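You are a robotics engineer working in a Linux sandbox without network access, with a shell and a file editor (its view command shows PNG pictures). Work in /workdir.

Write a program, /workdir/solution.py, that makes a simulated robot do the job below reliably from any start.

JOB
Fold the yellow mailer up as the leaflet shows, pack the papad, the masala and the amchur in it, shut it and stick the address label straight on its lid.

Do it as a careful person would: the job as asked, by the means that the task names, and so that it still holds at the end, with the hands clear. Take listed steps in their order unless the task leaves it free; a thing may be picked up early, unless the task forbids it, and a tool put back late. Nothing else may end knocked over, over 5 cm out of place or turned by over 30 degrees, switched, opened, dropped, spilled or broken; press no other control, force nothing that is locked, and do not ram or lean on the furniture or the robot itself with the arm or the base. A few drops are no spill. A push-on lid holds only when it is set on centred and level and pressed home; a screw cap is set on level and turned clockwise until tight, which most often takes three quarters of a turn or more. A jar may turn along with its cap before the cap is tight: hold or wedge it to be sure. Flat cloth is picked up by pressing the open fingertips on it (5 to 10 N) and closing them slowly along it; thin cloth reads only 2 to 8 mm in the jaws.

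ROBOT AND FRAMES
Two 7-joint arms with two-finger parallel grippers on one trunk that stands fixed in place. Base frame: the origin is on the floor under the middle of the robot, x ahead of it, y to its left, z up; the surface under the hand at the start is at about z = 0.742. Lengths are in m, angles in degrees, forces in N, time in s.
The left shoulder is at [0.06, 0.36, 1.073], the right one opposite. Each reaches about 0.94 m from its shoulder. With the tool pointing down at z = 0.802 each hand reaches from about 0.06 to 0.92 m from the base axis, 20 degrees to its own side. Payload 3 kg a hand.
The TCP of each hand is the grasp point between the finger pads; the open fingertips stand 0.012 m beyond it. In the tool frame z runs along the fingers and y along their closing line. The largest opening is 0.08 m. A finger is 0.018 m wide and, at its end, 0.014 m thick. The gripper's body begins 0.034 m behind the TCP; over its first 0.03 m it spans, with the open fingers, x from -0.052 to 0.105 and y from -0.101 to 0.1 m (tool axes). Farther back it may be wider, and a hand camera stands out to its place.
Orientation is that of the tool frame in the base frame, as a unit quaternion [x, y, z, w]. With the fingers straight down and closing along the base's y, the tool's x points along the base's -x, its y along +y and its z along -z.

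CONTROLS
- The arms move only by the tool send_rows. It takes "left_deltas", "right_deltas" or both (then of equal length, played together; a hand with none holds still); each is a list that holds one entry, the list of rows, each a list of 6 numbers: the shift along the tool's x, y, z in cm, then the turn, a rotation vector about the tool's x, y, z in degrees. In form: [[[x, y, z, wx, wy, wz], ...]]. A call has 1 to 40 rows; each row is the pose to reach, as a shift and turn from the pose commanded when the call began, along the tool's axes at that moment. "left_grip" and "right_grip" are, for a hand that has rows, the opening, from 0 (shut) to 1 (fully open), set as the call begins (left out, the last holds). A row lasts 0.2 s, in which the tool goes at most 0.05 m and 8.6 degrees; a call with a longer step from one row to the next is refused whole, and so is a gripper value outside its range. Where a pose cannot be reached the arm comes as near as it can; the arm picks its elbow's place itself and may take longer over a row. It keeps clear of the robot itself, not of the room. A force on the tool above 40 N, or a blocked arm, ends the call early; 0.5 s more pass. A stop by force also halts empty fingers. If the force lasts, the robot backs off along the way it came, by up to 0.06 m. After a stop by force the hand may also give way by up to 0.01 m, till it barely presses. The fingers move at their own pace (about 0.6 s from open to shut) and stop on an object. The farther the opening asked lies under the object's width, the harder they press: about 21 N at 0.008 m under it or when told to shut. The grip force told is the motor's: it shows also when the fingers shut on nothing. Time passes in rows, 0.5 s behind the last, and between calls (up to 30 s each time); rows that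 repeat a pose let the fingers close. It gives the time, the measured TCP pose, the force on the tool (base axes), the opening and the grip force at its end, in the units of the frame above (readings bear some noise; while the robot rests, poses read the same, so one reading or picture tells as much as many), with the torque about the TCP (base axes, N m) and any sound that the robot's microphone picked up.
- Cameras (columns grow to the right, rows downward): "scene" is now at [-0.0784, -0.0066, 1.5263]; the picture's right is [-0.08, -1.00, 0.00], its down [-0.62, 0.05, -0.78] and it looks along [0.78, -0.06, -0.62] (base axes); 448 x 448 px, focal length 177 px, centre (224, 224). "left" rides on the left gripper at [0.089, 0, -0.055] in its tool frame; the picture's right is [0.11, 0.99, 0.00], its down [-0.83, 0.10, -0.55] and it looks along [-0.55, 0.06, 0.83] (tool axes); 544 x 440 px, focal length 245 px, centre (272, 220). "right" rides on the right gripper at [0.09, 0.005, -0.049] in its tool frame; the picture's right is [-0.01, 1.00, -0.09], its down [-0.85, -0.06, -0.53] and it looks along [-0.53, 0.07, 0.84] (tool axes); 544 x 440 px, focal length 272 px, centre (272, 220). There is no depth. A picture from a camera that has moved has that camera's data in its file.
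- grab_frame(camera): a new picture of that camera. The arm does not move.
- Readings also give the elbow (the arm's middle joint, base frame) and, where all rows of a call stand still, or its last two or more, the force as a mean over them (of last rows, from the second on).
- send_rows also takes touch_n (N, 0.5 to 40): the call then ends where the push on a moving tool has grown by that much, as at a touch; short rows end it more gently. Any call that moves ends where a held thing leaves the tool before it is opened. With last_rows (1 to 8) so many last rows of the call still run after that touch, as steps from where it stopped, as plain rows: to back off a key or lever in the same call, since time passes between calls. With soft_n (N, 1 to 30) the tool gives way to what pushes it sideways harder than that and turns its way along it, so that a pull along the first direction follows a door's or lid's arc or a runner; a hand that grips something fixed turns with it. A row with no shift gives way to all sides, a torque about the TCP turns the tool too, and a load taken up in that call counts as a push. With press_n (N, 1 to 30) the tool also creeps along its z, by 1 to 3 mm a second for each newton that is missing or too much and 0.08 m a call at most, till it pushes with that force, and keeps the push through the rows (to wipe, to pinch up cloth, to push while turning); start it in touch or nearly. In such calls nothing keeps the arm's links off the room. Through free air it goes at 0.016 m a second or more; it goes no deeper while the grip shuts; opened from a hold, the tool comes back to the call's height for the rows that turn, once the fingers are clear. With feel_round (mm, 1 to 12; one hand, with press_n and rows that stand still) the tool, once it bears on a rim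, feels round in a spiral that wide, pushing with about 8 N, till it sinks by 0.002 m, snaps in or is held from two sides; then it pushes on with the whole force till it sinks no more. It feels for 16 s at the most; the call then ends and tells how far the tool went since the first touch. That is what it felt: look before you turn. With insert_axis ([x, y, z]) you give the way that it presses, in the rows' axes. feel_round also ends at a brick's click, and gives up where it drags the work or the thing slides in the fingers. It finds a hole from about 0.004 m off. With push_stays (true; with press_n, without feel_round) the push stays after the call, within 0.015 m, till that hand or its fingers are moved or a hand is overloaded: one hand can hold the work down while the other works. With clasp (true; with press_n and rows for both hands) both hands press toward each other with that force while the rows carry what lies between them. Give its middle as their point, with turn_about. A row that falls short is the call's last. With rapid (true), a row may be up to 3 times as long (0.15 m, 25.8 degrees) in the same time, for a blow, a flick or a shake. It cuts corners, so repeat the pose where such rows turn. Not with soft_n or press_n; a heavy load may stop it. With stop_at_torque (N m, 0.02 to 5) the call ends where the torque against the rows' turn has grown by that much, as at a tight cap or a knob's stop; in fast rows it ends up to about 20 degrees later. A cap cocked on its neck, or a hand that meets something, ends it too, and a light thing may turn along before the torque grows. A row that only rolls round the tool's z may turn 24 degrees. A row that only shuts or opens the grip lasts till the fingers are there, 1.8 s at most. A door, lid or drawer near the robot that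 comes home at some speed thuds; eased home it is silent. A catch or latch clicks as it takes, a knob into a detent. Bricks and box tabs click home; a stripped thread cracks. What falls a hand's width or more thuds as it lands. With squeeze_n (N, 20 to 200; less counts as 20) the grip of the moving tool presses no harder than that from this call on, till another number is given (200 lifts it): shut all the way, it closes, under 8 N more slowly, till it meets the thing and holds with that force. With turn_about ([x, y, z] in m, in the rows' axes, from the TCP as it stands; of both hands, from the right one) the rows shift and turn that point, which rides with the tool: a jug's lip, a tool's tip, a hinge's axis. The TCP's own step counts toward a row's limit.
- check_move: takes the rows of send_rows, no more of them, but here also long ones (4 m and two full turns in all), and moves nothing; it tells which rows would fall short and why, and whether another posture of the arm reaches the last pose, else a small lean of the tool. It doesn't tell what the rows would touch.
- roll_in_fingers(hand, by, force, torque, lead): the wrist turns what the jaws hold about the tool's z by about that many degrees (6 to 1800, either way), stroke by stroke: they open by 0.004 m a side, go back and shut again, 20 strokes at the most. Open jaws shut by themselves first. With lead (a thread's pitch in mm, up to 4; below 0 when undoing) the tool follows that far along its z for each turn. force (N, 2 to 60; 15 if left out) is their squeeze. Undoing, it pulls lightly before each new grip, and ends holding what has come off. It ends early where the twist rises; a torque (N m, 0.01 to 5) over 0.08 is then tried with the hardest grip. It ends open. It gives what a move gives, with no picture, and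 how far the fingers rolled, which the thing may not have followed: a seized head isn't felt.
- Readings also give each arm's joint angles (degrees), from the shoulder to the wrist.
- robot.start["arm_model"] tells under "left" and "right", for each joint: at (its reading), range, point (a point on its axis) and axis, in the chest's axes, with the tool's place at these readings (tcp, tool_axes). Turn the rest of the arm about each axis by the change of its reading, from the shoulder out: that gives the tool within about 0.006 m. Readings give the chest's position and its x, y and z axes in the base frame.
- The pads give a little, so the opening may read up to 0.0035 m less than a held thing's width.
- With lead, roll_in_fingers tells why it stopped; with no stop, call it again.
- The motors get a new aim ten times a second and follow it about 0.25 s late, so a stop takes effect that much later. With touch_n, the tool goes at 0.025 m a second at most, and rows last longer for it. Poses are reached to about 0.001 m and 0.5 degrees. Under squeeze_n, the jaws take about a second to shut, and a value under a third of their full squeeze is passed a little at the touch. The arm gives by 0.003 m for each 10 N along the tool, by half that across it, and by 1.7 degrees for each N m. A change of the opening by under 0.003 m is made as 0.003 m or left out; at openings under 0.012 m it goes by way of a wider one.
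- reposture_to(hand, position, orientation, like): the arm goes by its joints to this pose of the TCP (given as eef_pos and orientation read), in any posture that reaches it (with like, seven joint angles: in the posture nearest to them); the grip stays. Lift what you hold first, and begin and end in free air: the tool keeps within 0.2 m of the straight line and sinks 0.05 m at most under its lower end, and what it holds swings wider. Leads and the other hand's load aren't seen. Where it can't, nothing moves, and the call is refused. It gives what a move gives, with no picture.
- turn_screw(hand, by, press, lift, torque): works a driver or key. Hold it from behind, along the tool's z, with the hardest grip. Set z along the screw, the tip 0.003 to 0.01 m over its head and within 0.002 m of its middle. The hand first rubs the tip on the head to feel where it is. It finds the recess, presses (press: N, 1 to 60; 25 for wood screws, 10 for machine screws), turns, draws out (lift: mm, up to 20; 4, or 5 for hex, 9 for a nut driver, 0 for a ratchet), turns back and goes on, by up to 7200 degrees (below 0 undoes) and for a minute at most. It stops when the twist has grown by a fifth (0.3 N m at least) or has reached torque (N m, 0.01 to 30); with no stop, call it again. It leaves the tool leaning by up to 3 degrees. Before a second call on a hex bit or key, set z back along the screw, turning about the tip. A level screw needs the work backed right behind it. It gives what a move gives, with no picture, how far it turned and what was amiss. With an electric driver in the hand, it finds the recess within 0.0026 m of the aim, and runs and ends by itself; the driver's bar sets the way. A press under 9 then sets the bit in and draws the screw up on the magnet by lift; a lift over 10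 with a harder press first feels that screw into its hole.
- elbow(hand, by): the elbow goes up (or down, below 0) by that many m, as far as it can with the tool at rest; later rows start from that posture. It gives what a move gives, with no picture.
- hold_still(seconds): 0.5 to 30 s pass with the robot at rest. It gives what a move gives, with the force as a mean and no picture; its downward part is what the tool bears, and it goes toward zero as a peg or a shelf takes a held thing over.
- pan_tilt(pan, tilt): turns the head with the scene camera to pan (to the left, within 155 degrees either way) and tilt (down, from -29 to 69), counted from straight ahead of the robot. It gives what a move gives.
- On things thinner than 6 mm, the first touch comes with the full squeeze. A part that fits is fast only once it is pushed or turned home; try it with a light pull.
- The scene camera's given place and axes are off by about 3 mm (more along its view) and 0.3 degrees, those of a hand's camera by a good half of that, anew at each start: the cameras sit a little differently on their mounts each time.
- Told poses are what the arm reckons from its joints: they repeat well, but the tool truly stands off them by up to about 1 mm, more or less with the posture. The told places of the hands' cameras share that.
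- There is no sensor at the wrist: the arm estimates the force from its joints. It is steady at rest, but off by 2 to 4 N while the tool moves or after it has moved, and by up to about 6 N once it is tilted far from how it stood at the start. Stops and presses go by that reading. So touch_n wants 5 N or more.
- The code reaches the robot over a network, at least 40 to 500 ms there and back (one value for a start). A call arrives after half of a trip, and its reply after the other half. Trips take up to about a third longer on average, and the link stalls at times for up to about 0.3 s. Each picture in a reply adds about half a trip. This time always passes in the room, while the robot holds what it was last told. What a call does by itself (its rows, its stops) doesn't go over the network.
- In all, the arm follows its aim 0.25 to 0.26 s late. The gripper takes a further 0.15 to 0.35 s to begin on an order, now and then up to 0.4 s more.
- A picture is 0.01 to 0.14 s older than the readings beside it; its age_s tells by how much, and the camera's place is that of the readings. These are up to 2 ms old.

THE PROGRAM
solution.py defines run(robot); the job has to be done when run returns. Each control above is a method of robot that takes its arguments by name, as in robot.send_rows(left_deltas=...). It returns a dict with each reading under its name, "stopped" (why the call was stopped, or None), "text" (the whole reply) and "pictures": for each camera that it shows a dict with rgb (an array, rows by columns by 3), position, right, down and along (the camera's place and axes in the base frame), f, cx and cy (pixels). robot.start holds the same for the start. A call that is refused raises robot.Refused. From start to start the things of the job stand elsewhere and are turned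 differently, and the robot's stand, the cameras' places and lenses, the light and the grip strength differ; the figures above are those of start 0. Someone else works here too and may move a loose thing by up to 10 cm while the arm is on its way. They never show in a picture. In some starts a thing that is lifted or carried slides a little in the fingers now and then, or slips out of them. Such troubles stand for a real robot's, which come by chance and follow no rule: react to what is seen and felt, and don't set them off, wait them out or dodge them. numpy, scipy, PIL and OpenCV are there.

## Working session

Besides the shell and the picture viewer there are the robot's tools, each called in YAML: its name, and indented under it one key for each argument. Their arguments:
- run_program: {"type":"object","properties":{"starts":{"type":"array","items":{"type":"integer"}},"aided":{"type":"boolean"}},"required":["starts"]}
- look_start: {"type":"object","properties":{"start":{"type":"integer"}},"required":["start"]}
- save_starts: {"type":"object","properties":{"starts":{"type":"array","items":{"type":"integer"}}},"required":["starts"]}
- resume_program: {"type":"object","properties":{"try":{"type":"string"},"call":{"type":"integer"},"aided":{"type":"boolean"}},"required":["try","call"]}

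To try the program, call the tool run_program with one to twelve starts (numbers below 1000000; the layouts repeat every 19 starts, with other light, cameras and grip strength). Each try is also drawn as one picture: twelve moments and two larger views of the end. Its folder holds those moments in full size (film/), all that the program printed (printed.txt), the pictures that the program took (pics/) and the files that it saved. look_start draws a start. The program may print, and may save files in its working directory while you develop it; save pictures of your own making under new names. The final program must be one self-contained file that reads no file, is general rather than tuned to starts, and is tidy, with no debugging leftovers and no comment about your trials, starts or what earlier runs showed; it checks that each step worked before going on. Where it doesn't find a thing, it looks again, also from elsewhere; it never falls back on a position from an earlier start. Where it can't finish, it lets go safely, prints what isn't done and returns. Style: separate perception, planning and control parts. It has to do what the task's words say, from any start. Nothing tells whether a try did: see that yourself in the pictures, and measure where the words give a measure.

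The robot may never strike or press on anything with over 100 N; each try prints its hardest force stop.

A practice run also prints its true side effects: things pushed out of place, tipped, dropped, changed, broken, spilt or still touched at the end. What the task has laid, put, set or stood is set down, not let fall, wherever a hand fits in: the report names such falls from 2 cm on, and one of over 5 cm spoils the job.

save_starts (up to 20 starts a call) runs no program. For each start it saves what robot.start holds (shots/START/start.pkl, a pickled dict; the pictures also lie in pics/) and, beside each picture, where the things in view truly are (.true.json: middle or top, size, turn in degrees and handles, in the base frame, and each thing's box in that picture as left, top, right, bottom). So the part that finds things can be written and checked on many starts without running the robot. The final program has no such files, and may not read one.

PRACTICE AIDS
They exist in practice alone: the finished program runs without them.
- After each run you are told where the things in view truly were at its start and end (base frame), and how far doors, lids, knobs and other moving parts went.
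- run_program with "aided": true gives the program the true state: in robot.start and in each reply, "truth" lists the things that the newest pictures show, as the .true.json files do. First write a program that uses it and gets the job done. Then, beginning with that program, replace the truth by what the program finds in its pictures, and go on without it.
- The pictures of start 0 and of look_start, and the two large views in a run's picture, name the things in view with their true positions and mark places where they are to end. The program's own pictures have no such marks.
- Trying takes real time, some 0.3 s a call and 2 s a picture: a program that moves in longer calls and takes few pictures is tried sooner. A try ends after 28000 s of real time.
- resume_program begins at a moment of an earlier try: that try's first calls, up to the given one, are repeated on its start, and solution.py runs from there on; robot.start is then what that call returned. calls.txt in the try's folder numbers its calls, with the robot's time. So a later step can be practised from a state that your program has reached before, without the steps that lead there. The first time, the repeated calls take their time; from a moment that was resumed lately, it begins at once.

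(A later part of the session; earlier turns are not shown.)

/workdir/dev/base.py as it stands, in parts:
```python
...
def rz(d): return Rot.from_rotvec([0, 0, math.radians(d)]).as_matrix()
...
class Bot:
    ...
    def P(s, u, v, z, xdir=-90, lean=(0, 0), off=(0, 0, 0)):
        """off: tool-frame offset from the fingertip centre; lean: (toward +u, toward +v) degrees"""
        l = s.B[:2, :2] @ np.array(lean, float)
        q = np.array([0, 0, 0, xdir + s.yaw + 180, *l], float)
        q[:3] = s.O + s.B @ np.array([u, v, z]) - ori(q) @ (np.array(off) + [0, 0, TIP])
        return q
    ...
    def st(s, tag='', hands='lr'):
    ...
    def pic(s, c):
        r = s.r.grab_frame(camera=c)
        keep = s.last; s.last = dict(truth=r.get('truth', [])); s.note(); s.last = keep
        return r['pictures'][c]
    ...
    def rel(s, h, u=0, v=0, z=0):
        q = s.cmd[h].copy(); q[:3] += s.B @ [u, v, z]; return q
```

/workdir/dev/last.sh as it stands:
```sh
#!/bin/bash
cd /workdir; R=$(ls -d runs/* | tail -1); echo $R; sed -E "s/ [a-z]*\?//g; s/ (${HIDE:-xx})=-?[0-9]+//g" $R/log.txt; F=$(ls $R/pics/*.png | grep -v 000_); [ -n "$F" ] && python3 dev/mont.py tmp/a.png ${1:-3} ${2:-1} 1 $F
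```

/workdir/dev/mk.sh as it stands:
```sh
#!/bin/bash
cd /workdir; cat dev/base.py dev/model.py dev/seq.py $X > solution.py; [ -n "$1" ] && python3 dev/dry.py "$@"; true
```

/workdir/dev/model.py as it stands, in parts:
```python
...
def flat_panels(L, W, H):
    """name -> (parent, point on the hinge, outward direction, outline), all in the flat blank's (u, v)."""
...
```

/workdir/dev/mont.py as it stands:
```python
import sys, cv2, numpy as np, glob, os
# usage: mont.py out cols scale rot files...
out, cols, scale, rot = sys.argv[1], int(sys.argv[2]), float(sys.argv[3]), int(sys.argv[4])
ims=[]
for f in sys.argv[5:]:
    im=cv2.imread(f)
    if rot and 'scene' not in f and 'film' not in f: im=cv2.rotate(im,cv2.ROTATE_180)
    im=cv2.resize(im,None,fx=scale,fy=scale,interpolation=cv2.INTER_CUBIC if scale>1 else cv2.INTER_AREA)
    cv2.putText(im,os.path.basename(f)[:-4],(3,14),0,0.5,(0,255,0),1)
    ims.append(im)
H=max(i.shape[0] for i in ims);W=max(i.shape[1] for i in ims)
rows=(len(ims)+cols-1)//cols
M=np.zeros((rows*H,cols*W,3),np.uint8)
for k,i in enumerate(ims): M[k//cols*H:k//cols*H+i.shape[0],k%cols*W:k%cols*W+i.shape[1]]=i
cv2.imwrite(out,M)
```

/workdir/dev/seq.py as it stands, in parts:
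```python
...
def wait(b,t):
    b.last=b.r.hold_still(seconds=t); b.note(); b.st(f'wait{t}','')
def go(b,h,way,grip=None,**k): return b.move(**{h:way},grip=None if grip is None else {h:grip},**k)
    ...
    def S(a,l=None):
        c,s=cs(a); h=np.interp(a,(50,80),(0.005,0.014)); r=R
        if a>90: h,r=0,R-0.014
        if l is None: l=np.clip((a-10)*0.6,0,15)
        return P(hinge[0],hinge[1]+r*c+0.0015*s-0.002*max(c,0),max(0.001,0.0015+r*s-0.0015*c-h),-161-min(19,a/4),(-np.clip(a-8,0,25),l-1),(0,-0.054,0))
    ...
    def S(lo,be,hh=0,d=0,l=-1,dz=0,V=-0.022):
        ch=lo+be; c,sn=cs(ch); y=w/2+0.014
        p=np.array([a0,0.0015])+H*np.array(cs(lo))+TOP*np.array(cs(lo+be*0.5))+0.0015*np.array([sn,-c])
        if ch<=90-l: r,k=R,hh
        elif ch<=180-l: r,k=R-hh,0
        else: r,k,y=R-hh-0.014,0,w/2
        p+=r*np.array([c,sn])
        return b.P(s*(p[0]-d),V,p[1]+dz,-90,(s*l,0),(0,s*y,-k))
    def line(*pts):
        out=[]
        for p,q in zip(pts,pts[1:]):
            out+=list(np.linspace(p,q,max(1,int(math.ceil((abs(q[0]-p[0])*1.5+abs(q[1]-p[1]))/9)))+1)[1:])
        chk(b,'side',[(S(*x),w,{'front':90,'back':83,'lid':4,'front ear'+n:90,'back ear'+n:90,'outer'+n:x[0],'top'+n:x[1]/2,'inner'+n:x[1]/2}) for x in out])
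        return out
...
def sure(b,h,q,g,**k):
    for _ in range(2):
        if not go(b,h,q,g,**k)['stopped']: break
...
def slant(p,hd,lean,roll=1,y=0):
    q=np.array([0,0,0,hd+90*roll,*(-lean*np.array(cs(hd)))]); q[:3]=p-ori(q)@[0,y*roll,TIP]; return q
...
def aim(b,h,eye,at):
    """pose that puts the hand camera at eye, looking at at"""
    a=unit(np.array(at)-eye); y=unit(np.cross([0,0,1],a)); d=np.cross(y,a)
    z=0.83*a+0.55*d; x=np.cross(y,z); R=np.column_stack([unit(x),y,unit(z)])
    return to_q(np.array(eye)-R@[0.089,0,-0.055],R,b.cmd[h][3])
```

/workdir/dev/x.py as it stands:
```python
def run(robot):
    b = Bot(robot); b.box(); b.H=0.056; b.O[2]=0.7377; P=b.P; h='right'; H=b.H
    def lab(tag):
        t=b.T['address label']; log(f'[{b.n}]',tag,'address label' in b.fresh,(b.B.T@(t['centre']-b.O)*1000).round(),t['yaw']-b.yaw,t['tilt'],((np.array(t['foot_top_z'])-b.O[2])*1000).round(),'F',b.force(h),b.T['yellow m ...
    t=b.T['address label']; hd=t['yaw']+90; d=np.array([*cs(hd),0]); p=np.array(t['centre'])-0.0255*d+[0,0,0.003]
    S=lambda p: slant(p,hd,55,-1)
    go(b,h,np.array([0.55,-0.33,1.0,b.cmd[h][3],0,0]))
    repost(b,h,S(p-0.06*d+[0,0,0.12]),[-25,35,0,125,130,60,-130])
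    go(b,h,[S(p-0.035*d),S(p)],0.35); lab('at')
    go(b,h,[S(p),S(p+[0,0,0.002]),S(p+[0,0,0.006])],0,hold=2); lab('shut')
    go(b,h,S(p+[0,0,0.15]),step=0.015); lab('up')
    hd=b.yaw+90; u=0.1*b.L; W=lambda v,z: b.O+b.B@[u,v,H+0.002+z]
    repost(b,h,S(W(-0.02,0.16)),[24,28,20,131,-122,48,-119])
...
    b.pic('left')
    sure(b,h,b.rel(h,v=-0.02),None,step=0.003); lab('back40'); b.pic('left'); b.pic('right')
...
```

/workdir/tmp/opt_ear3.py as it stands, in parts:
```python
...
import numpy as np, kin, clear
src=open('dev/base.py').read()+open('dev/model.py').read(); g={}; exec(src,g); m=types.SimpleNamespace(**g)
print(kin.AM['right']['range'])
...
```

View /workdir/tmp/a.png

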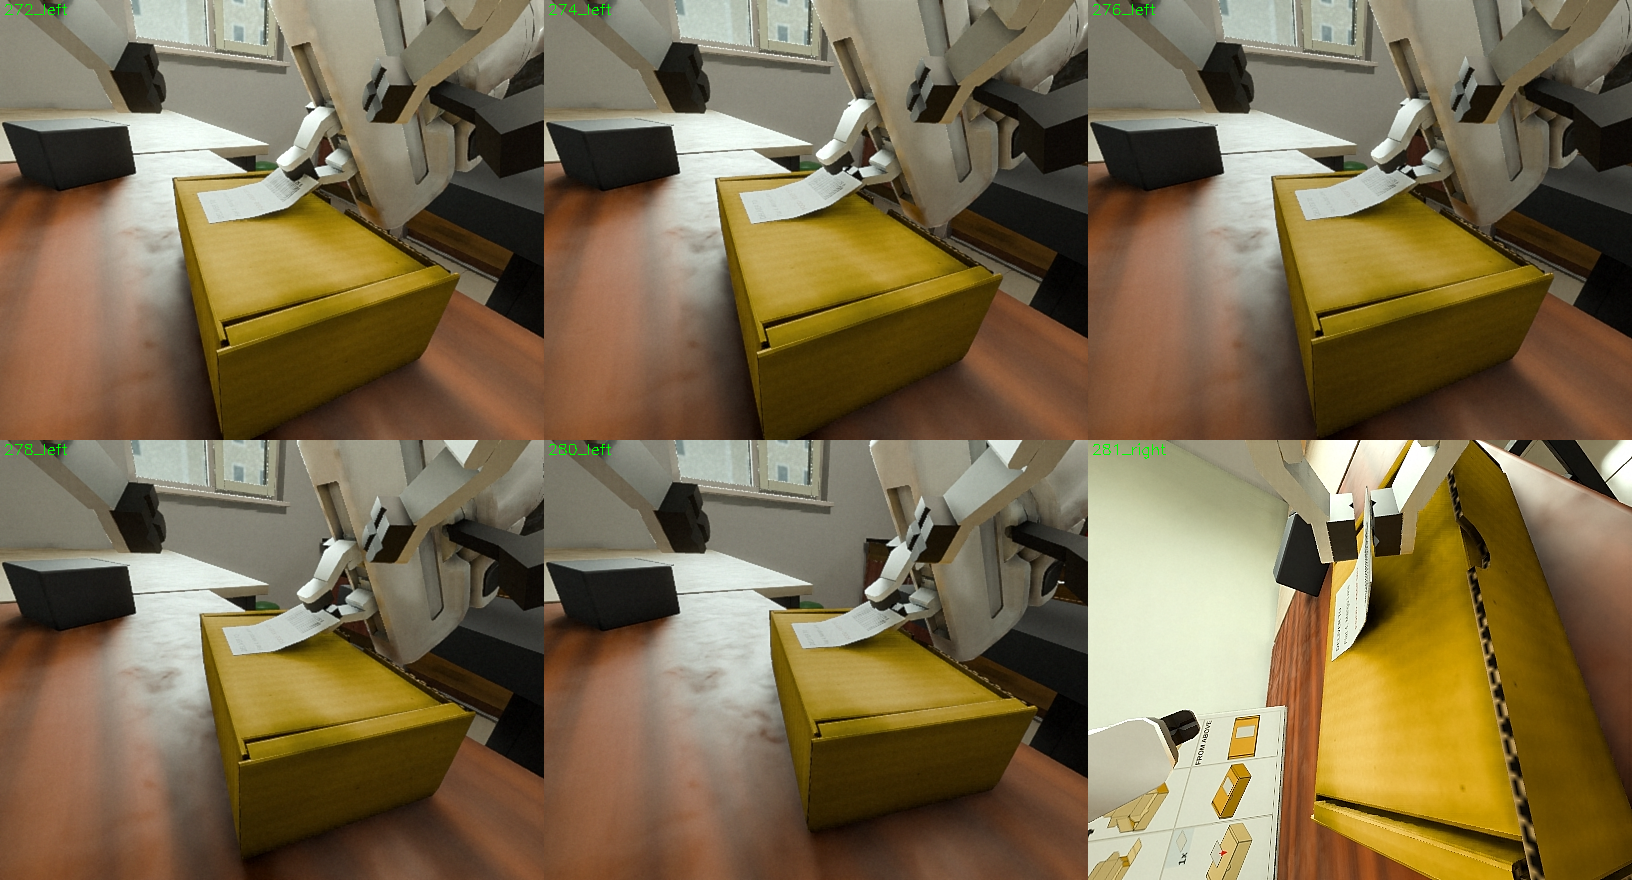

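```bash
cd /workdir && python3 - <<'E'
s=open('dev/x.py').read()
i=s.index("    go(b,'left',aim(")
s=s[:i]+'''    Lf=lambda v,z,l=18,du=0: P(u+du,v,H+0.002+z,-250,(-4*l/18,l))
    go(b,'left',[P(-0.2,0.0,0.14,-200),Lf(0.05,0.05,du=-0.1)],0)
    go(b,h,S(W(-0.015,0.05))); lab('above')
    go(b,h,[S(W(0.0345-math.sqrt(0.0625**2-z*z)+0.002*(0.04-z)/0.027,z)) for z in (0.04,0.035,0.03,0.025,0.02,0.016,0.013)]); lab('down')
    go(b,'left',[Lf(0.03,0.03),Lf(0.022,0.008)]); go(b,'left',Lf(0.022,0.0),step=0.002); b.st('pin'); lab('pin'); b.pic('left')
    sure(b,h,slant(W(-0.0245,0.013),hd,55,-1,0.003),0.006/0.08,hold=3); lab('open')
    for k in range(4):
        sure(b,h,b.rel(h,v=-0.004),None,step=0.002); lab('back'); b.st()
    b.pic('left')
    sure(b,h,b.rel(h,v=-0.02),None,step=0.003); lab('back40'); b.pic('left'); b.pic('right')
    go(b,h,b.rel(h,u=0.1,v=-0.03,z=0.08))
    for v in (0.028,0.014,0,-0.014,-0.028):
        go(b,'left',[b.rel('left',z=0.012),Lf(v,0.012,0),Lf(v,0.003,0)],0.15); go(b,'left',Lf(v,-0.003,0),step=0.002); b.st('dab','l'); lab('dab')
    go(b,'left',Lf(0,0.1,0),1); wait(b,20); lab('end'); b.pic('left')
'''
open('dev/x.py','w').write(s)
E
X=dev/x.py dev/mk.sh
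```

```text
(no output)
```

resume_program:
  try: "runs/056_start3"
  call: 215
  aided: true

```text
start 3: the program ran to its end; ended at 647 s after 35 calls; force stops 0; side effects: none; picture: runs/060_start3/film.png
truly, at the start (base frame, m): yellow mailer middle [0.543, 0.049, 0.739], turned -89.0 degrees; papad middle [0.458, 0.416, 0.747], turned 4.0 degrees; yellow mailer inside top [0.547, 0.049, 0.74], turned -89.0 degrees; masala middle [0.639, 0.458, 0.747], turned 0.0 degrees; amchur middle [0.612, 0.359, 0.747], turned 178.0 degrees; address label middle [0.703, -0.347, 0.813], turned -51.0 degrees; yellow mailer right inner wall middle [0.546, -0.129, 0.739], turned to -0.0 degrees (shut 90.0, open 0.0); yellow mailer right wall top middle [0.546, -0.098, 0.739], turned to -0.0 degrees (shut 90.0, open 0.0); yellow mailer right outer wall middle [0.545, -0.067, 0.739], turned to -0.0 degrees (shut 90.0, open 0.0); yellow mailer right back ear middle [0.624, -0.058, 0.739], turned to 0.0 degrees (shut 90.0, open 0.0); yellow mailer right front ear middle [0.466, -0.06, 0.739], turned to -0.0 degrees (shut 90.0, open 0.0); yellow mailer right lid wing middle [0.705, -0.046, 0.739], turned to 0.0 degrees (shut 90.0, open 0.0); yellow mailer back wall middle [0.624, 0.05, 0.739], turned to -0.0 degrees (shut 90.0, open 0.0); yellow mailer front wall middle [0.463, 0.048, 0.739], turned to 0.0 degrees (shut 90.0, open 0.0); yellow mailer lid middle [0.703, 0.052, 0.739], turned to -0.0 degrees (shut 90.0, open 0.0); label feeder middle [0.738, -0.319, 0.775], turned -51.0 degrees
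truly, at the end (base frame, m): papad middle [0.458, 0.416, 0.747], turned 4.0 degrees; yellow mailer inside top [0.549, 0.001, 0.74], turned -86.0 degrees; masala middle [0.639, 0.458, 0.747], turned 0.0 degrees; amchur middle [0.612, 0.359, 0.747], turned 178.0 degrees; address label middle [0.547, -0.017, 0.794], turned -86.0 degrees; yellow mailer lid middle [0.545, 0.001, 0.792], turned to 91.5 degrees (shut 90.0, open 0.0); yellow mailer right wall top middle [0.55, -0.084, 0.794], turned to 93.5 degrees (shut 90.0, open 0.0); yellow mailer right lid wing middle [0.551, -0.076, 0.772], turned to 90.6 degrees (shut 90.0, open 0.0); yellow mailer back wall middle [0.597, 0.004, 0.767], turned to 91.1 degrees (shut 90.0, open 0.0); yellow mailer tuck flap middle [0.495, -0.002, 0.766], turned to 88.0 degrees (shut 90.0, open 0.0); yellow mailer front wall middle [0.492, -0.003, 0.766], turned to 89.4 degrees (shut 90.0, open 0.0); yellow mailer left wall top middle [0.539, 0.086, 0.795], turned to 83.5 degrees (shut 90.0, open 0.0); yellow mailer right inner wall middle [0.55, -0.08, 0.767], turned to 85.7 degrees (shut 90.0, open 0.0); yellow mailer right outer wall middle [0.551, -0.088, 0.767], turned to 89.5 degrees (shut 90.0, open 0.0); yellow mailer left lid wing middle [0.541, 0.078, 0.772], turned to 90.1 degrees (shut 90.0, open 0.0); yellow mailer left inner wall middle [0.539, 0.082, 0.768], turned to 95.7 degrees (shut 90.0, open 0.0)
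truly, parts that move: yellow mailer right inner wall turns from 90 (shut) to 0 (open) degrees: -0 at the start, -0 to 85.7 on the way, 85.7 at the end; yellow mailer right wall top turns from 90 (shut) to 0 (open) degrees: -0 at the start, -0 to 93.5 on the way, 93.5 at the end; yellow mailer right outer wall turns from 90 (shut) to 0 (open) degrees: -0 at the start, -0 to 89.5 on the way, 89.5 at the end; yellow mailer right back ear turns from 90 (shut) to 0 (open) degrees: 0 at the start, 0 to 0 on the way, 0 at the end; yellow mailer right front ear turns from 90 (shut) to 0 (open) degrees: -0 at the start, -0 to 89.4 on the way, 89.4 at the end; yellow mailer right lid wing turns from 90 (shut) to 0 (open) degrees: 0 at the start, 0 to 90.6 on the way, 90.6 at the end; yellow mailer back wall turns from 90 (shut) to 0 (open) degrees: -0 at the start, -0 to 91.2 on the way, 91.1 at the end; yellow mailer front wall turns from 90 (shut) to 0 (open) degrees: 0 at the start, 0 to 89.4 on the way, 89.4 at the end
```

```bash
cd /workdir && HIDE='[a-z]*' dev/last.sh 2 1
```

```text
runs/060_start3
repost [-31.3, 10.7, 20.8, 133.2, 95.9, 36.0, -44.3] [ 0.0002 -0.0007 -0.0004 -0.1655 -0.1844  0.1053] 569.0
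[3] at True [359. 134.  75.] 35.0 0 [74. 75.] F [-2.9 -1.7  2.9] [0.544, 0.002, 0.739]
[4] shut True [359. 134.  83.] 35.0 5 [74. 92.] F [-3.  -1.1  3.1] [0.544, 0.002, 0.739]
[5] up True [363. 129. 212.] 35.0 38 [189. 235.] F [-2.3 -1.1  2.2] [0.544, 0.002, 0.739]
repost [15.0, 6.9, 25.3, 135.1, -108.5, 33.1, -138.0] [ 3.000000e-04  2.000000e-04 -1.000000e-04  3.597483e+02 -1.448000e-01
  3.508000e-01] 583.4
[8] above True [19.  7. 90.] 0.0 39 [ 67. 114.] F [-1.2 -0.7  3.5] [0.544, 0.002, 0.739]
[9] down True [17.  3. 67.] 0.0 9 [58. 77.] F [-2.2 -0.2  5.9] [0.543, 0.003, 0.739]
[11] pin l:16.9,22.2,61.1 F-2.5,-3.7,11.2 w0 r:18.0,-23.9,71.0 F1.1,0.3,5.0 w0 M-1,0,1 y0 t0 |
[11] pin True [18.  3. 67.] 0.0 13 [56. 77.] F [ 0.4 -1.1  5. ] [0.544, 0.003, 0.739]
[13] open True [18.  3. 66.] 0.0 17 [56. 77.] F [-1.8 -1.7  4. ] [0.544, 0.002, 0.739]
[14] back True [18.  3. 65.] 0.0 16 [56. 74.] F [-1.2 -1.5  4.3] [0.544, 0.002, 0.739]
[14]  l:17.3,22.5,61.1 F-1.6,-2.7,10.6 w0 r:18.1,-27.0,73.9 F1.4,-1.3,4.3 w7 M0,0,1 y0 t0 |
[15] back True [18.  2. 64.] 0.0 13 [56. 72.] F [-1.3 -1.4  4.2] [0.544, 0.002, 0.739]
[15]  l:17.3,22.5,61.1 F-1.4,-2.5,10.3 w0 r:18.0,-31.1,74.0 F1.3,-1.4,4.2 w7 M0,0,1 y0 t0 |
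[16] back True [18.  1. 58.] 0.0 2 [56. 60.] F [-1.5 -1.6  3.7] [0.544, 0.002, 0.739]
[16]  l:17.4,22.5,61.1 F-1.3,-2.6,10.5 w0 r:17.6,-34.9,73.1 F1.5,-1.6,3.7 w7 M0,0,1 y0 t0 |
[17] back True [18.  1. 58.] 0.0 2 [56. 60.] F [ 0.3 -1.4  3.3] [0.544, 0.002, 0.739]
[17]  l:17.4,22.5,61.1 F-1.2,-2.4,10.3 w0 r:17.2,-38.9,73.5 F1.4,0.2,3.3 w7 M0,0,1 y0 t0 |
[19] back40 True [18.  1. 58.] 0.0 2 [56. 60.] F [-1.9 -2.1  1.6] [0.544, 0.002, 0.739]
[24] dab l:17.1,28.4,58.8 F-3.3,-2.5,10.5 w12 M0,0,1 y0 t0 |
[24] dab True [18.  2. 56.] 0.0 2 [55. 58.] F [-0.2 -1.3  2.9] [0.544, 0.002, 0.739]
[26] dab l:17.5,14.5,58.4 F-3.9,-2.5,8.7 w12 M0,1,1 y0 t0 |
[26] dab True [19.  2. 56.] 0.0 3 [54. 58.] F [-1.2 -2.   4. ] [0.545, 0.002, 0.739]
[28] dab l:17.8,-0.2,57.3 F-2.0,-2.7,8.4 w12 M1,1,1 y0 t0 |
[28] dab True [19.  2. 56.] 0.0 3 [54. 58.] F [-0.9 -1.5  3.8] [0.545, 0.001, 0.739]
[30] dab l:17.6,-13.7,56.6 F-1.3,1.0,7.5 w12 M1,1,1 y0 t0 |
[30] dab True [19.  2. 56.] 0.0 3 [54. 58.] F [-0.8 -1.5  4. ] [0.545, 0.001, 0.739]
[32] dab l:17.6,-28.2,56.1 F-0.5,-1.5,4.6 w12 M1,1,1 y0 t0 |
[32] dab True [19.  2. 56.] 0.0 3 [54. 58.] F [-0.2 -2.1  5. ] [0.545, 0.001, 0.739]
[34] wait20 M1,1,1 y0 t0 |
[34] end True [19.  2. 56.] 0.0 3 [54. 58.] F [ 0.2 -2.4  4.8] [0.545, 0.001, 0.739]
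```

View /workdir/tmp/a.png

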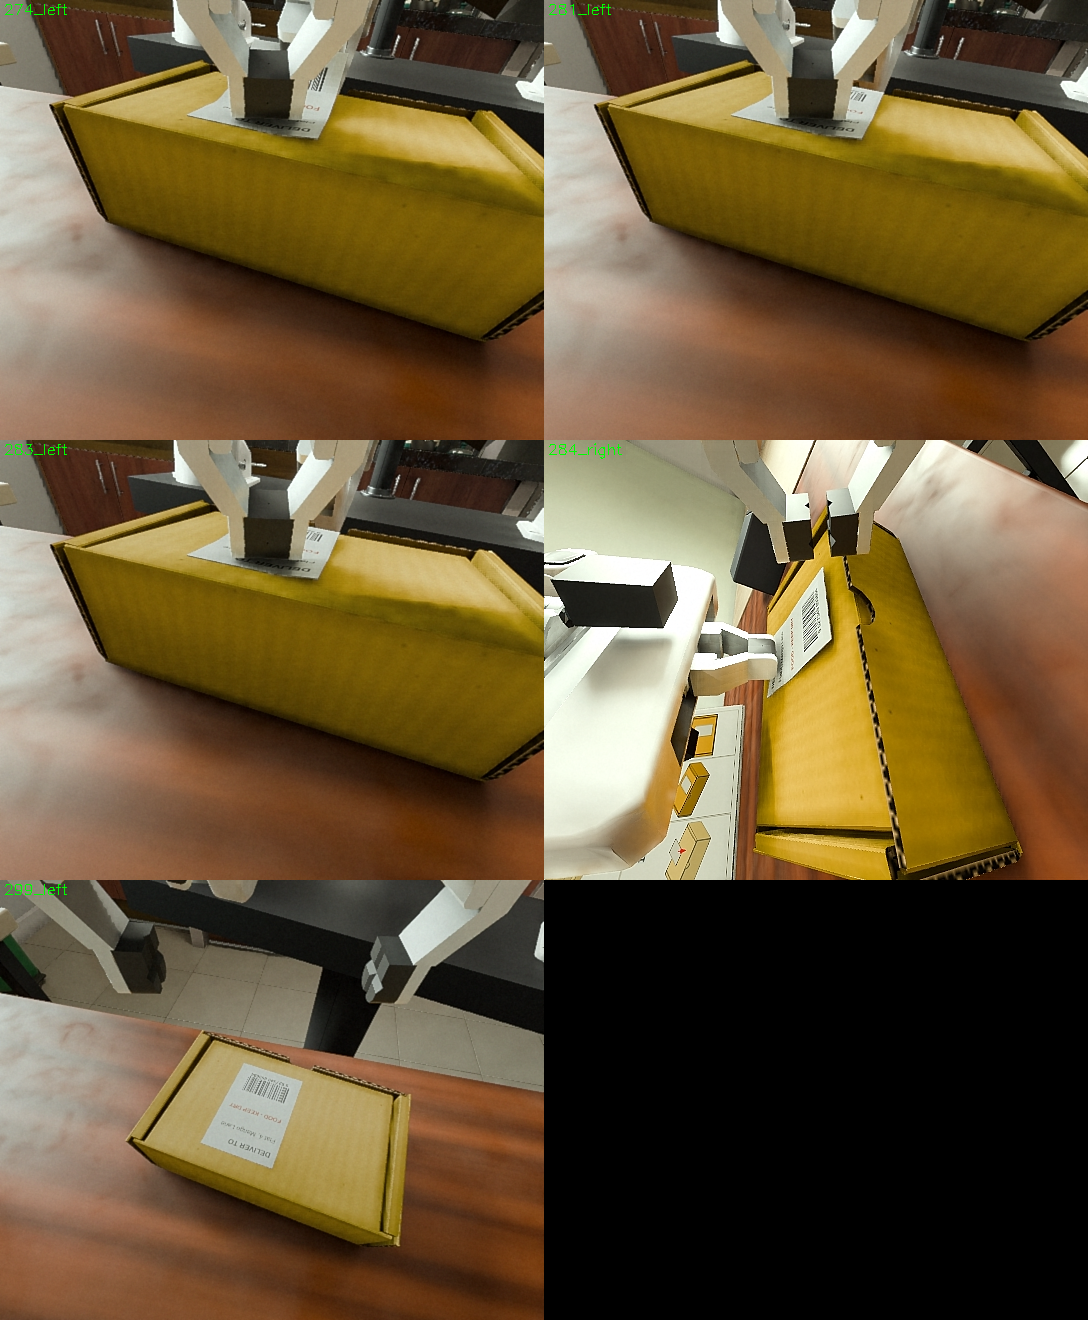

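```bash
cd /workdir && cp dev/x.py dev/x_label.py && ls shots/0 shots/0/pics tmp | head -60; python3 - <<'E'
import json,pickle
t=json.load(open('shots/0/pics/000_scene.true.json'))
print(t.keys())
for x in t['things']:
    if 'now' not in x: print(x)
s=pickle.load(open('shots/0/start.pkl','rb'))
print(s.keys()); print({k:(v if k!='rgb' else v.shape) for k,v in s['pictures']['scene'].items()})
print(s['arm_model']['left'].keys())
E
```

```text
shots/0:
pics
start.pkl

shots/0/pics:
000_left.json
000_left.png
000_left.true.json
000_right.json
000_right.png
000_right.true.json
000_scene.json
000_scene.png
000_scene.true.json

tmp:
a.png
b.png
bd.pkl
dry
g.py
k.py
o1.txt
o2.txt
opt_ear.py
opt_ear2.py
opt_ear3.py
ov0.png
ov1.png
t.py
dict_keys(['time_s', 'things'])
{'name': 'yellow mailer', 'centre': [0.52, -0.26, 0.744], 'size': [0.189, 0.105, 0.003], 'yaw': -100.0, 'tilt': 0, 'foot_top_z': [0.742, 0.745], 'box': [244, 257, 281, 275]}
{'name': 'papad', 'centre': [0.598, 0.066, 0.751], 'size': [0.084, 0.04, 0.018], 'yaw': 90.0, 'tilt': 0, 'foot_top_z': [0.742, 0.76], 'box': [194, 253, 209, 261]}
{'name': 'yellow mailer inside', 'top': [0.524, -0.261, 0.745], 'size': [0.144, 0.078], 'yaw': -100.0}
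{'name': 'masala', 'centre': [0.574, 0.168, 0.752], 'size': [0.07, 0.037, 0.02], 'yaw': -62.0, 'tilt': 0, 'foot_top_z': [0.742, 0.762], 'box': [176, 256, 190, 268]}
{'name': 'amchur', 'centre': [0.802, -0.16, 0.753], 'size': [0.057, 0.038, 0.021], 'yaw': -111.0, 'tilt': 0, 'foot_top_z': [0.742, 0.763], 'box': [232, 228, 241, 235]}
{'name': 'address label', 'centre': [0.692, -0.547, 0.818], 'size': [0.05, 0.075, 0.0], 'yaw': -119.0, 'tilt': 0, 'foot_top_z': [0.817, 0.818], 'box': [298, 227, 308, 237]}
dict_keys(['stopped', 'text', 'time', 'left_eef_pos', 'left_orientation', 'left_force', 'left_ft_torque', 'left_gripper_width', 'left_finger_force', 'left_joint angles', 'left_elbow', 'right_eef_pos', 'right_orientation', 'right_force', 'right_ft_torque', 'right_gripper_width', 'right_finger_force', 'right_joint angles', 'right_elbow', 'chest position', 'chest axes', 'head pan, tilt', 'pictures', 'arm_model'])
{'position': array([-0.0784, -0.0066,  1.5263]), 'right': array([-0.0782, -0.9969,  0.    ]), 'down': array([-0.6229,  0.0488, -0.7808]), 'along': array([ 0.7784, -0.061 , -0.6248]), 'f': 177.1, 'cx': 224.0, 'cy': 224.0, 'age_s': 0.018, 'rgb': (448, 448, 3)}
dict_keys(['at', 'range', 'point', 'axis', 'slides', 'tcp', 'tool_axes'])
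```

```bash
cd /workdir && cat > dev/data.py <<'E'
import json,pickle,glob,os,numpy as np,cv2
HS=dict(enumerate([63,64,54,56,64,58,60,62,56,59,61,55,54,55,59,53,57,58,53]))
def truth(n):
    T={}
    for c in ('scene','left','right'):
        for t in json.load(open(f'/workdir/shots/{n}/pics/000_{c}.true.json'))['things']: T[t['name']]=t
    return T
def start(n): return pickle.load(open(f'/workdir/shots/{n}/start.pkl','rb'))
def pic(f):
    j=json.load(open(f[:-4]+'.json')); j={k:(np.array(v) if isinstance(v,list) else v) for k,v in j.items()}
    j['rgb']=cv2.imread(f)[:,:,::-1].copy(); return j
def ortho(p,z,x0=0.2,x1=1.2,y0=-0.8,y1=0.7,res=0.003):
    X,Y=np.meshgrid(np.arange(x1,x0,-res),np.arange(y1,y0,-res),indexing='ij')
    D=np.stack([X,Y,np.full_like(X,z)],-1)-p['position']; d=np.maximum(D@p['along'],1e-3)
    return cv2.remap(p['rgb'],(p['cx']-0.5+p['f']*(D@p['right'])/d).astype('f'),(p['cy']-0.5+p['f']*(D@p['down'])/d).astype('f'),cv2.INTER_LINEAR)
E
cat runs/025_start0/pics/002_left.json; cat > tmp/lay.py <<'E'
import sys; sys.path.insert(0,'dev')
from data import *
exec(open('dev/base.py').read()); exec(open('dev/model.py').read())
ims=[]
for n in range(19):
    T=truth(n); m=T['yellow mailer']; z=m['foot_top_z'][0]
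    im=np.ascontiguousarray(ortho(start(n)['pictures']['scene'],z)[:,:,::-1])
    px=lambda P: np.int32(np.c_[(0.7-P[:,1])/0.003,(1.2-P[:,0])/0.003])
    for k,v in flat_panels(*m['size'][:2],HS[n]/1000).items():
        cv2.polylines(im,[px(np.array(v[3])@rz(m['yaw'])[:2,:2].T+m['centre'][:2])],True,(255,0,0),1)
    for k in ('papad','masala','amchur','label feeder','address label'):
        if k in T:
            t=T[k]; cv2.polylines(im,[px((np.array([[1,1],[1,-1],[-1,-1],[-1,1]])*t['size'][:2]/2)@rz(t['yaw'])[:2,:2].T+t['centre'][:2])],True,(255,255,0),1)
    for x in (0.4,0.6,0.8): cv2.line(im,*map(tuple,px(np.array([[x,0.7],[x,0.66]]))),(0,255,0),1); cv2.drawMarker(im,tuple(px(np.array([[x,0]]))[0]),(0,255,0),0,6)
    cv2.putText(im,str(n),(5,20),0,0.7,(0,255,0),2); ims.append(im)
ims.append(ims[0]*0)
cv2.imwrite('tmp/a.png',np.vstack([np.hstack(ims[i:i+4]) for i in range(0,20,4)]))
E
python3 tmp/lay.py
```

```text
{"position": [0.4416, 0.2203, 1.159], "right": [-0.1085, 0.994, 0.0133], "down": [0.9097, 0.094, 0.4046], "along": [0.4009, 0.056, -0.9144], "f": 244.6, "cx": 272.0, "cy": 220.0, "age_s": 0.037}
```

View /workdir/tmp/a.png

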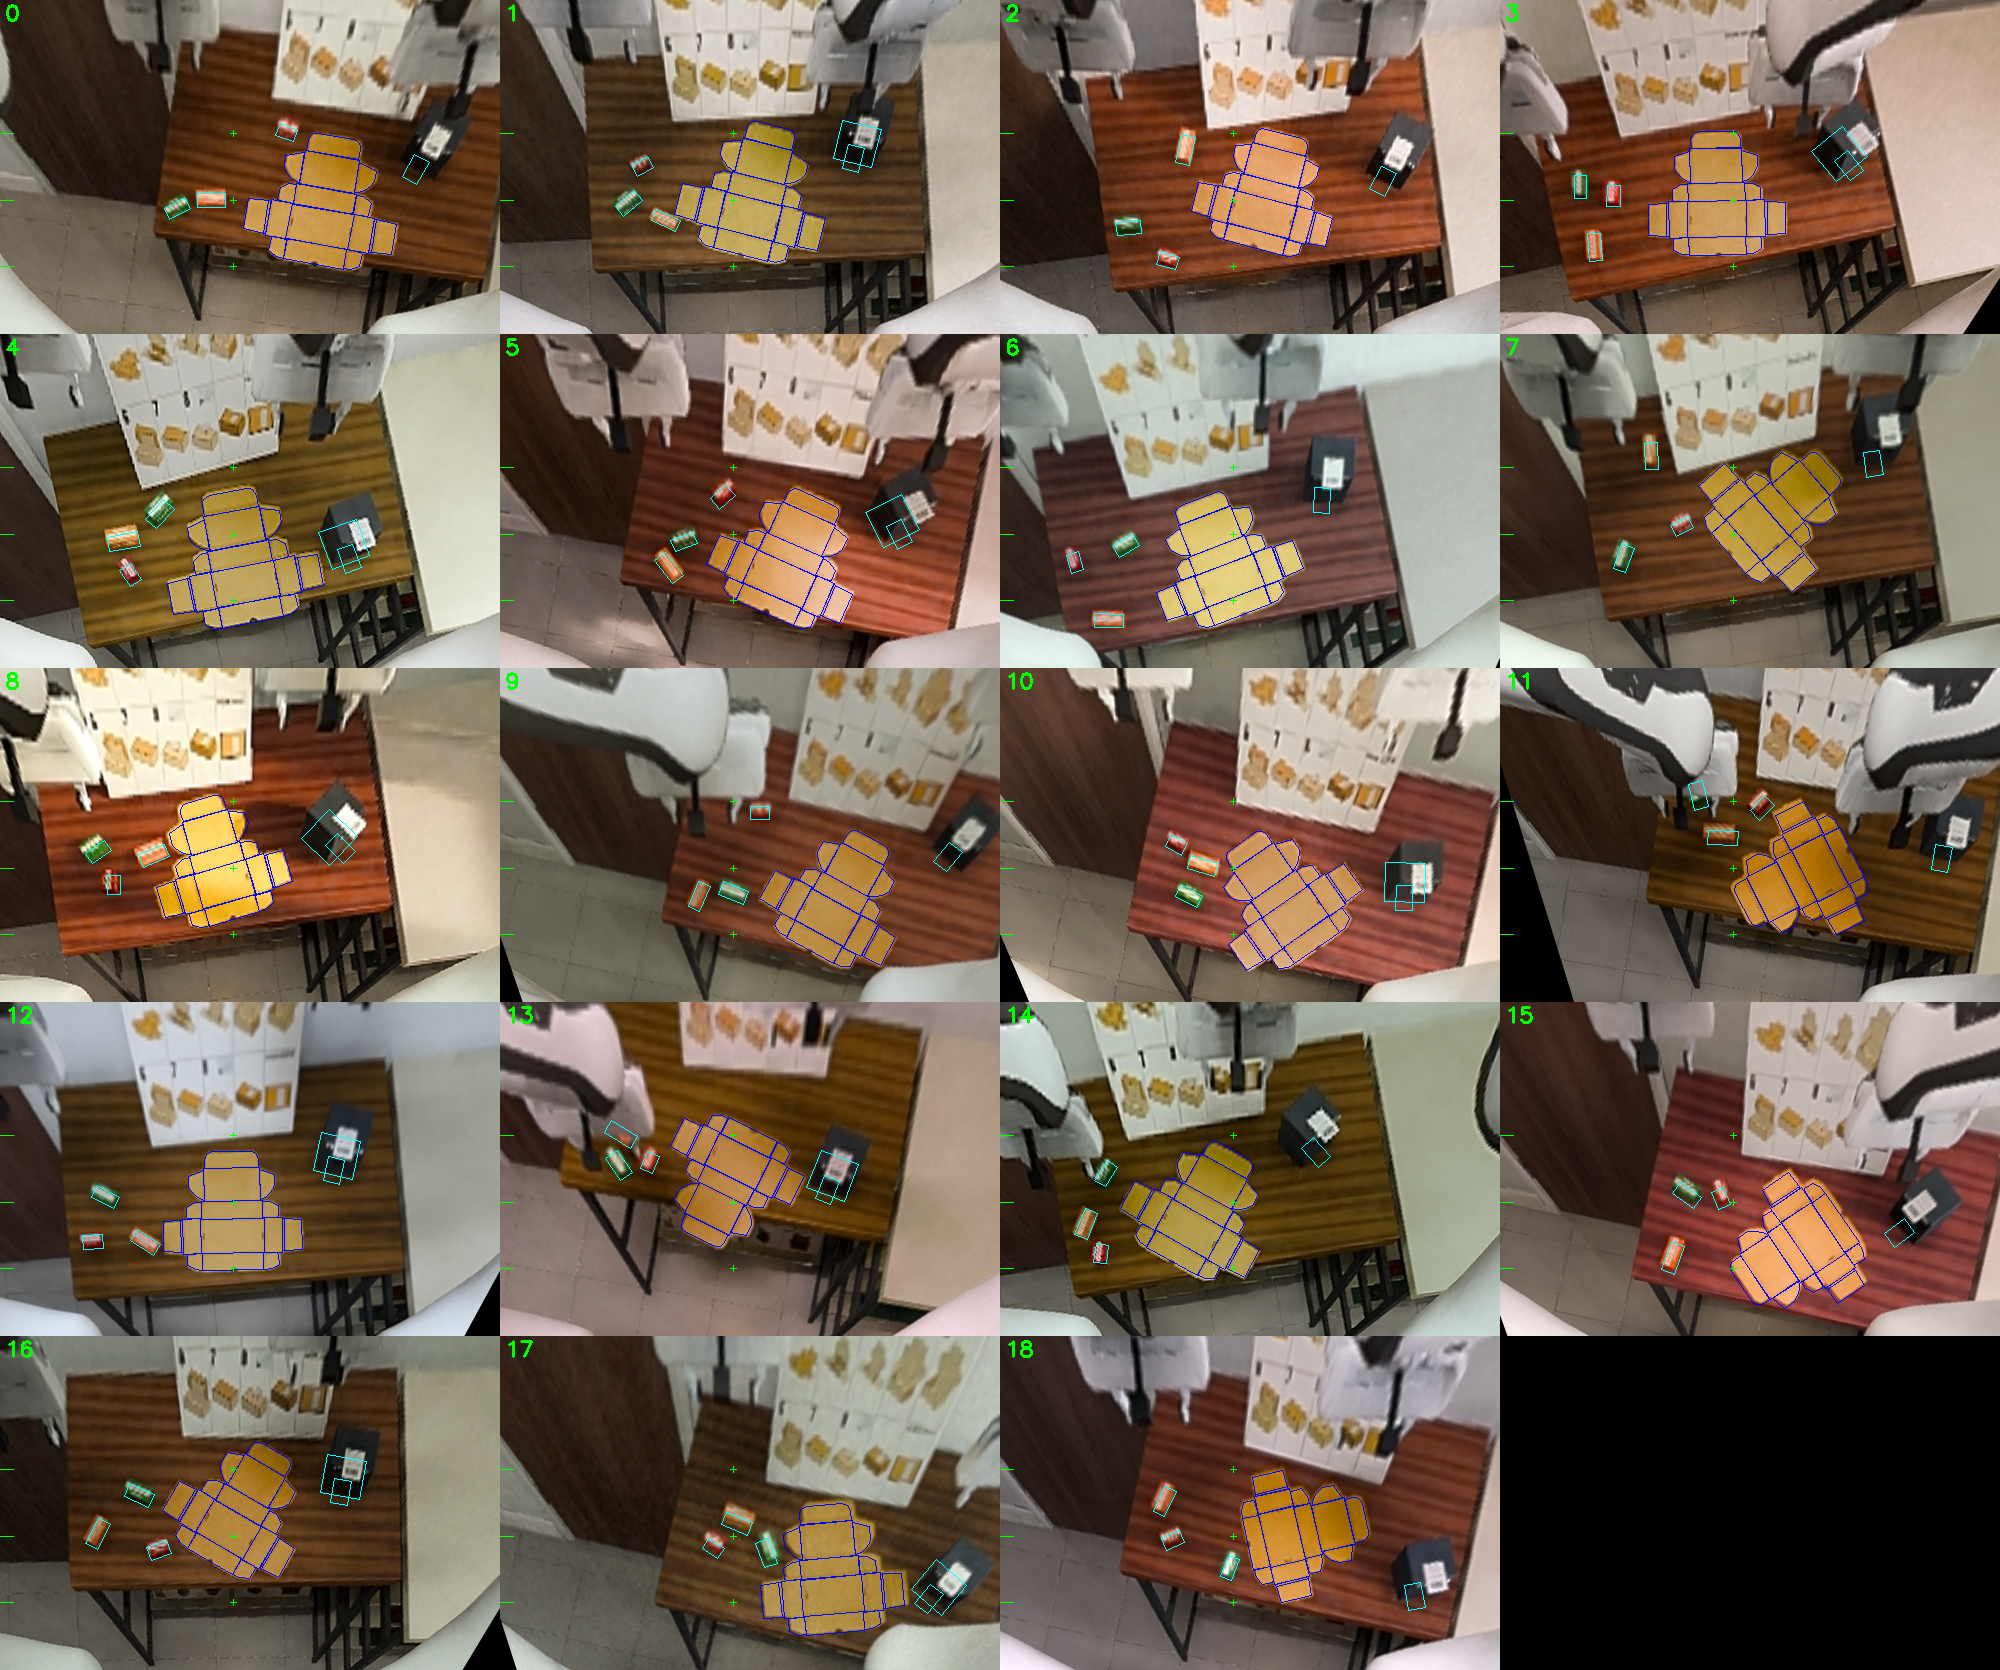

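```bash
cd /workdir && python3 dev/mont.py tmp/a.png 4 0.9 1 $(for n in 0 1 11 13; do echo runs/025_start$n/pics/00{2_left,3_right,6_left,7_right}.png; done); tail -22 runs/025_start0/solution.py; python3 - <<'E'
import sys; sys.path.insert(0,'/workdir/dev')
from data import *
for n in range(19):
    s=start(n); print(n,s['left_eef_pos'],s['right_eef_pos'],s['head pan, tilt'],[round(p['f']) for p in s['pictures'].values()],np.round(s['left_orientation'],2))
E
```

```text
    go(b,h,astride(0.036,0.024,0,0.004),step=0.003); b.st('roll',h[0]); b.pic(h)
    go(b,h,astride(0.037,0.0106),0,step=0.002,hold=2); b.st('shut',h[0])
    go(b,h,b.cmd[h],0.5,hold=3); b.st('open',h[0])
    unhold(b,h); b.st('',''); b.pic(h)
def run(robot):
    b = Bot(robot); b.box(); b.H=0.056; b.O[2]=0.7377
    b.move(left=park('left'),right=park('right'))
    drag(b,0.51,0.03,-50); go(b,'right',park('right'))
    front(b); back(b)
    go(b,'right',b.P(0.2,0,0.09))
    hold(b,'right',b.P(b.L/2+0.082,0,0.003,-90),0.35,14); b.box()
    ears(b,'left'); b.pic('left'); b.box(); side(b,'left')
def run(robot):
    b = Bot(robot); b.box()
    S=lambda h: np.array([0.52,0.22*SIDE[h],1.09,0,10,0.])
    b.move(left=S('left'),right=S('right'))
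    b.pic('left'); b.pic('right'); b.pic('scene')
    c=np.mean([b.T[k]['centre'] for k in ('papad','masala','amchur') if k in b.T],0)
    l=np.array(b.T['address label']['centre']); y=b.T['address label']['yaw']+90
    d=np.array(cs(y))
    b.move(left=np.array([c[0],c[1],0.92,0,15,0.]),right=np.array([*(l[:2]+d*0.03),l[2]+0.09,y,*(d*15)]))
    b.pic('left'); b.pic('right')
0 [0.6868, 0.1238, 0.9841] [0.5503, -0.3771, 1.0216] [-4.5, 38.7] [177, 272, 245] [0. 1. 0. 0.]
1 [0.5935, 0.2317, 1.0532] [0.6014, -0.2398, 0.981] [-0.7, 49.8] [204, 238, 243] [0. 1. 0. 0.]
2 [0.5856, 0.2803, 0.9957] [0.5189, -0.1863, 1.0581] [-2.4, 56.8] [188, 261, 232] [0. 1. 0. 0.]
3 [0.3927, 0.3608, 1.083] [0.5651, -0.1216, 0.9778] [6.6, 40.5] [204, 245, 257] [0. 1. 0. 0.]
4 [0.5775, 0.3335, 1.0356] [0.5042, -0.1301, 1.0541] [-5.9, 56.3] [211, 224, 267] [ 0.  1.  0. -0.]
5 [0.4982, 0.1696, 1.0493] [0.4925, -0.3303, 1.024] [-8.6, 55.8] [170, 266, 218] [0. 1. 0. 0.]
6 [0.5598, 0.4134, 0.9839] [0.5442, -0.0378, 1.0289] [6.3, 57.8] [208, 264, 264] [0. 1. 0. 0.]
7 [0.5717, 0.2775, 0.9918] [0.5201, -0.2498, 1.0793] [-4.7, 50.4] [214, 257, 260] [0. 1. 0. 0.]
8 [0.4327, 0.3045, 1.0559] [0.5476, -0.1376, 1.075] [0.3, 49.9] [182, 249, 252] [0. 1. 0. 0.]
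9 [0.4093, 0.0394, 1.0664] [0.5081, -0.4663, 1.0798] [-20.2, 47.3] [187, 218, 221] [0. 1. 0. 0.]
10 [0.6282, 0.1597, 1.0401] [0.5295, -0.3294, 1.0692] [-22.0, 40.6] [169, 270, 235] [0. 1. 0. 0.]
11 [0.5105, 0.0751, 0.9803] [0.4472, -0.3029, 1.0088] [-20.0, 40.2] [225, 257, 268] [0. 1. 0. 0.]
12 [0.5289, 0.3901, 1.0338] [0.6556, -0.1808, 1.0753] [3.9, 48.8] [231, 227, 244] [-0.  1.  0.  0.]
13 [0.4821, 0.2481, 0.9964] [0.589, -0.1113, 1.0749] [0.3, 43.2] [177, 226, 259] [-0.  1.  0.  0.]
14 [0.4536, 0.3483, 0.9951] [0.5779, -0.0055, 1.0393] [6.9, 47.9] [180, 217, 216] [ 0.  1.  0. -0.]
15 [0.5992, 0.1264, 1.0311] [0.4405, -0.3049, 1.0017] [-11.8, 54.8] [212, 266, 251] [0. 1. 0. 0.]
16 [0.5276, 0.3906, 1.0403] [0.6612, -0.1544, 1.0302] [6.5, 43.5] [211, 239, 245] [0. 1. 0. 0.]
17 [0.5443, 0.0069, 1.0734] [0.448, -0.5147, 0.9934] [-18.6, 50.7] [192, 223, 238] [0. 1. 0. 0.]
18 [0.5586, 0.128, 1.0458] [0.4976, -0.2467, 1.0522] [-16.0, 50.2] [172, 244, 239] [0. 1. 0. 0.]
```

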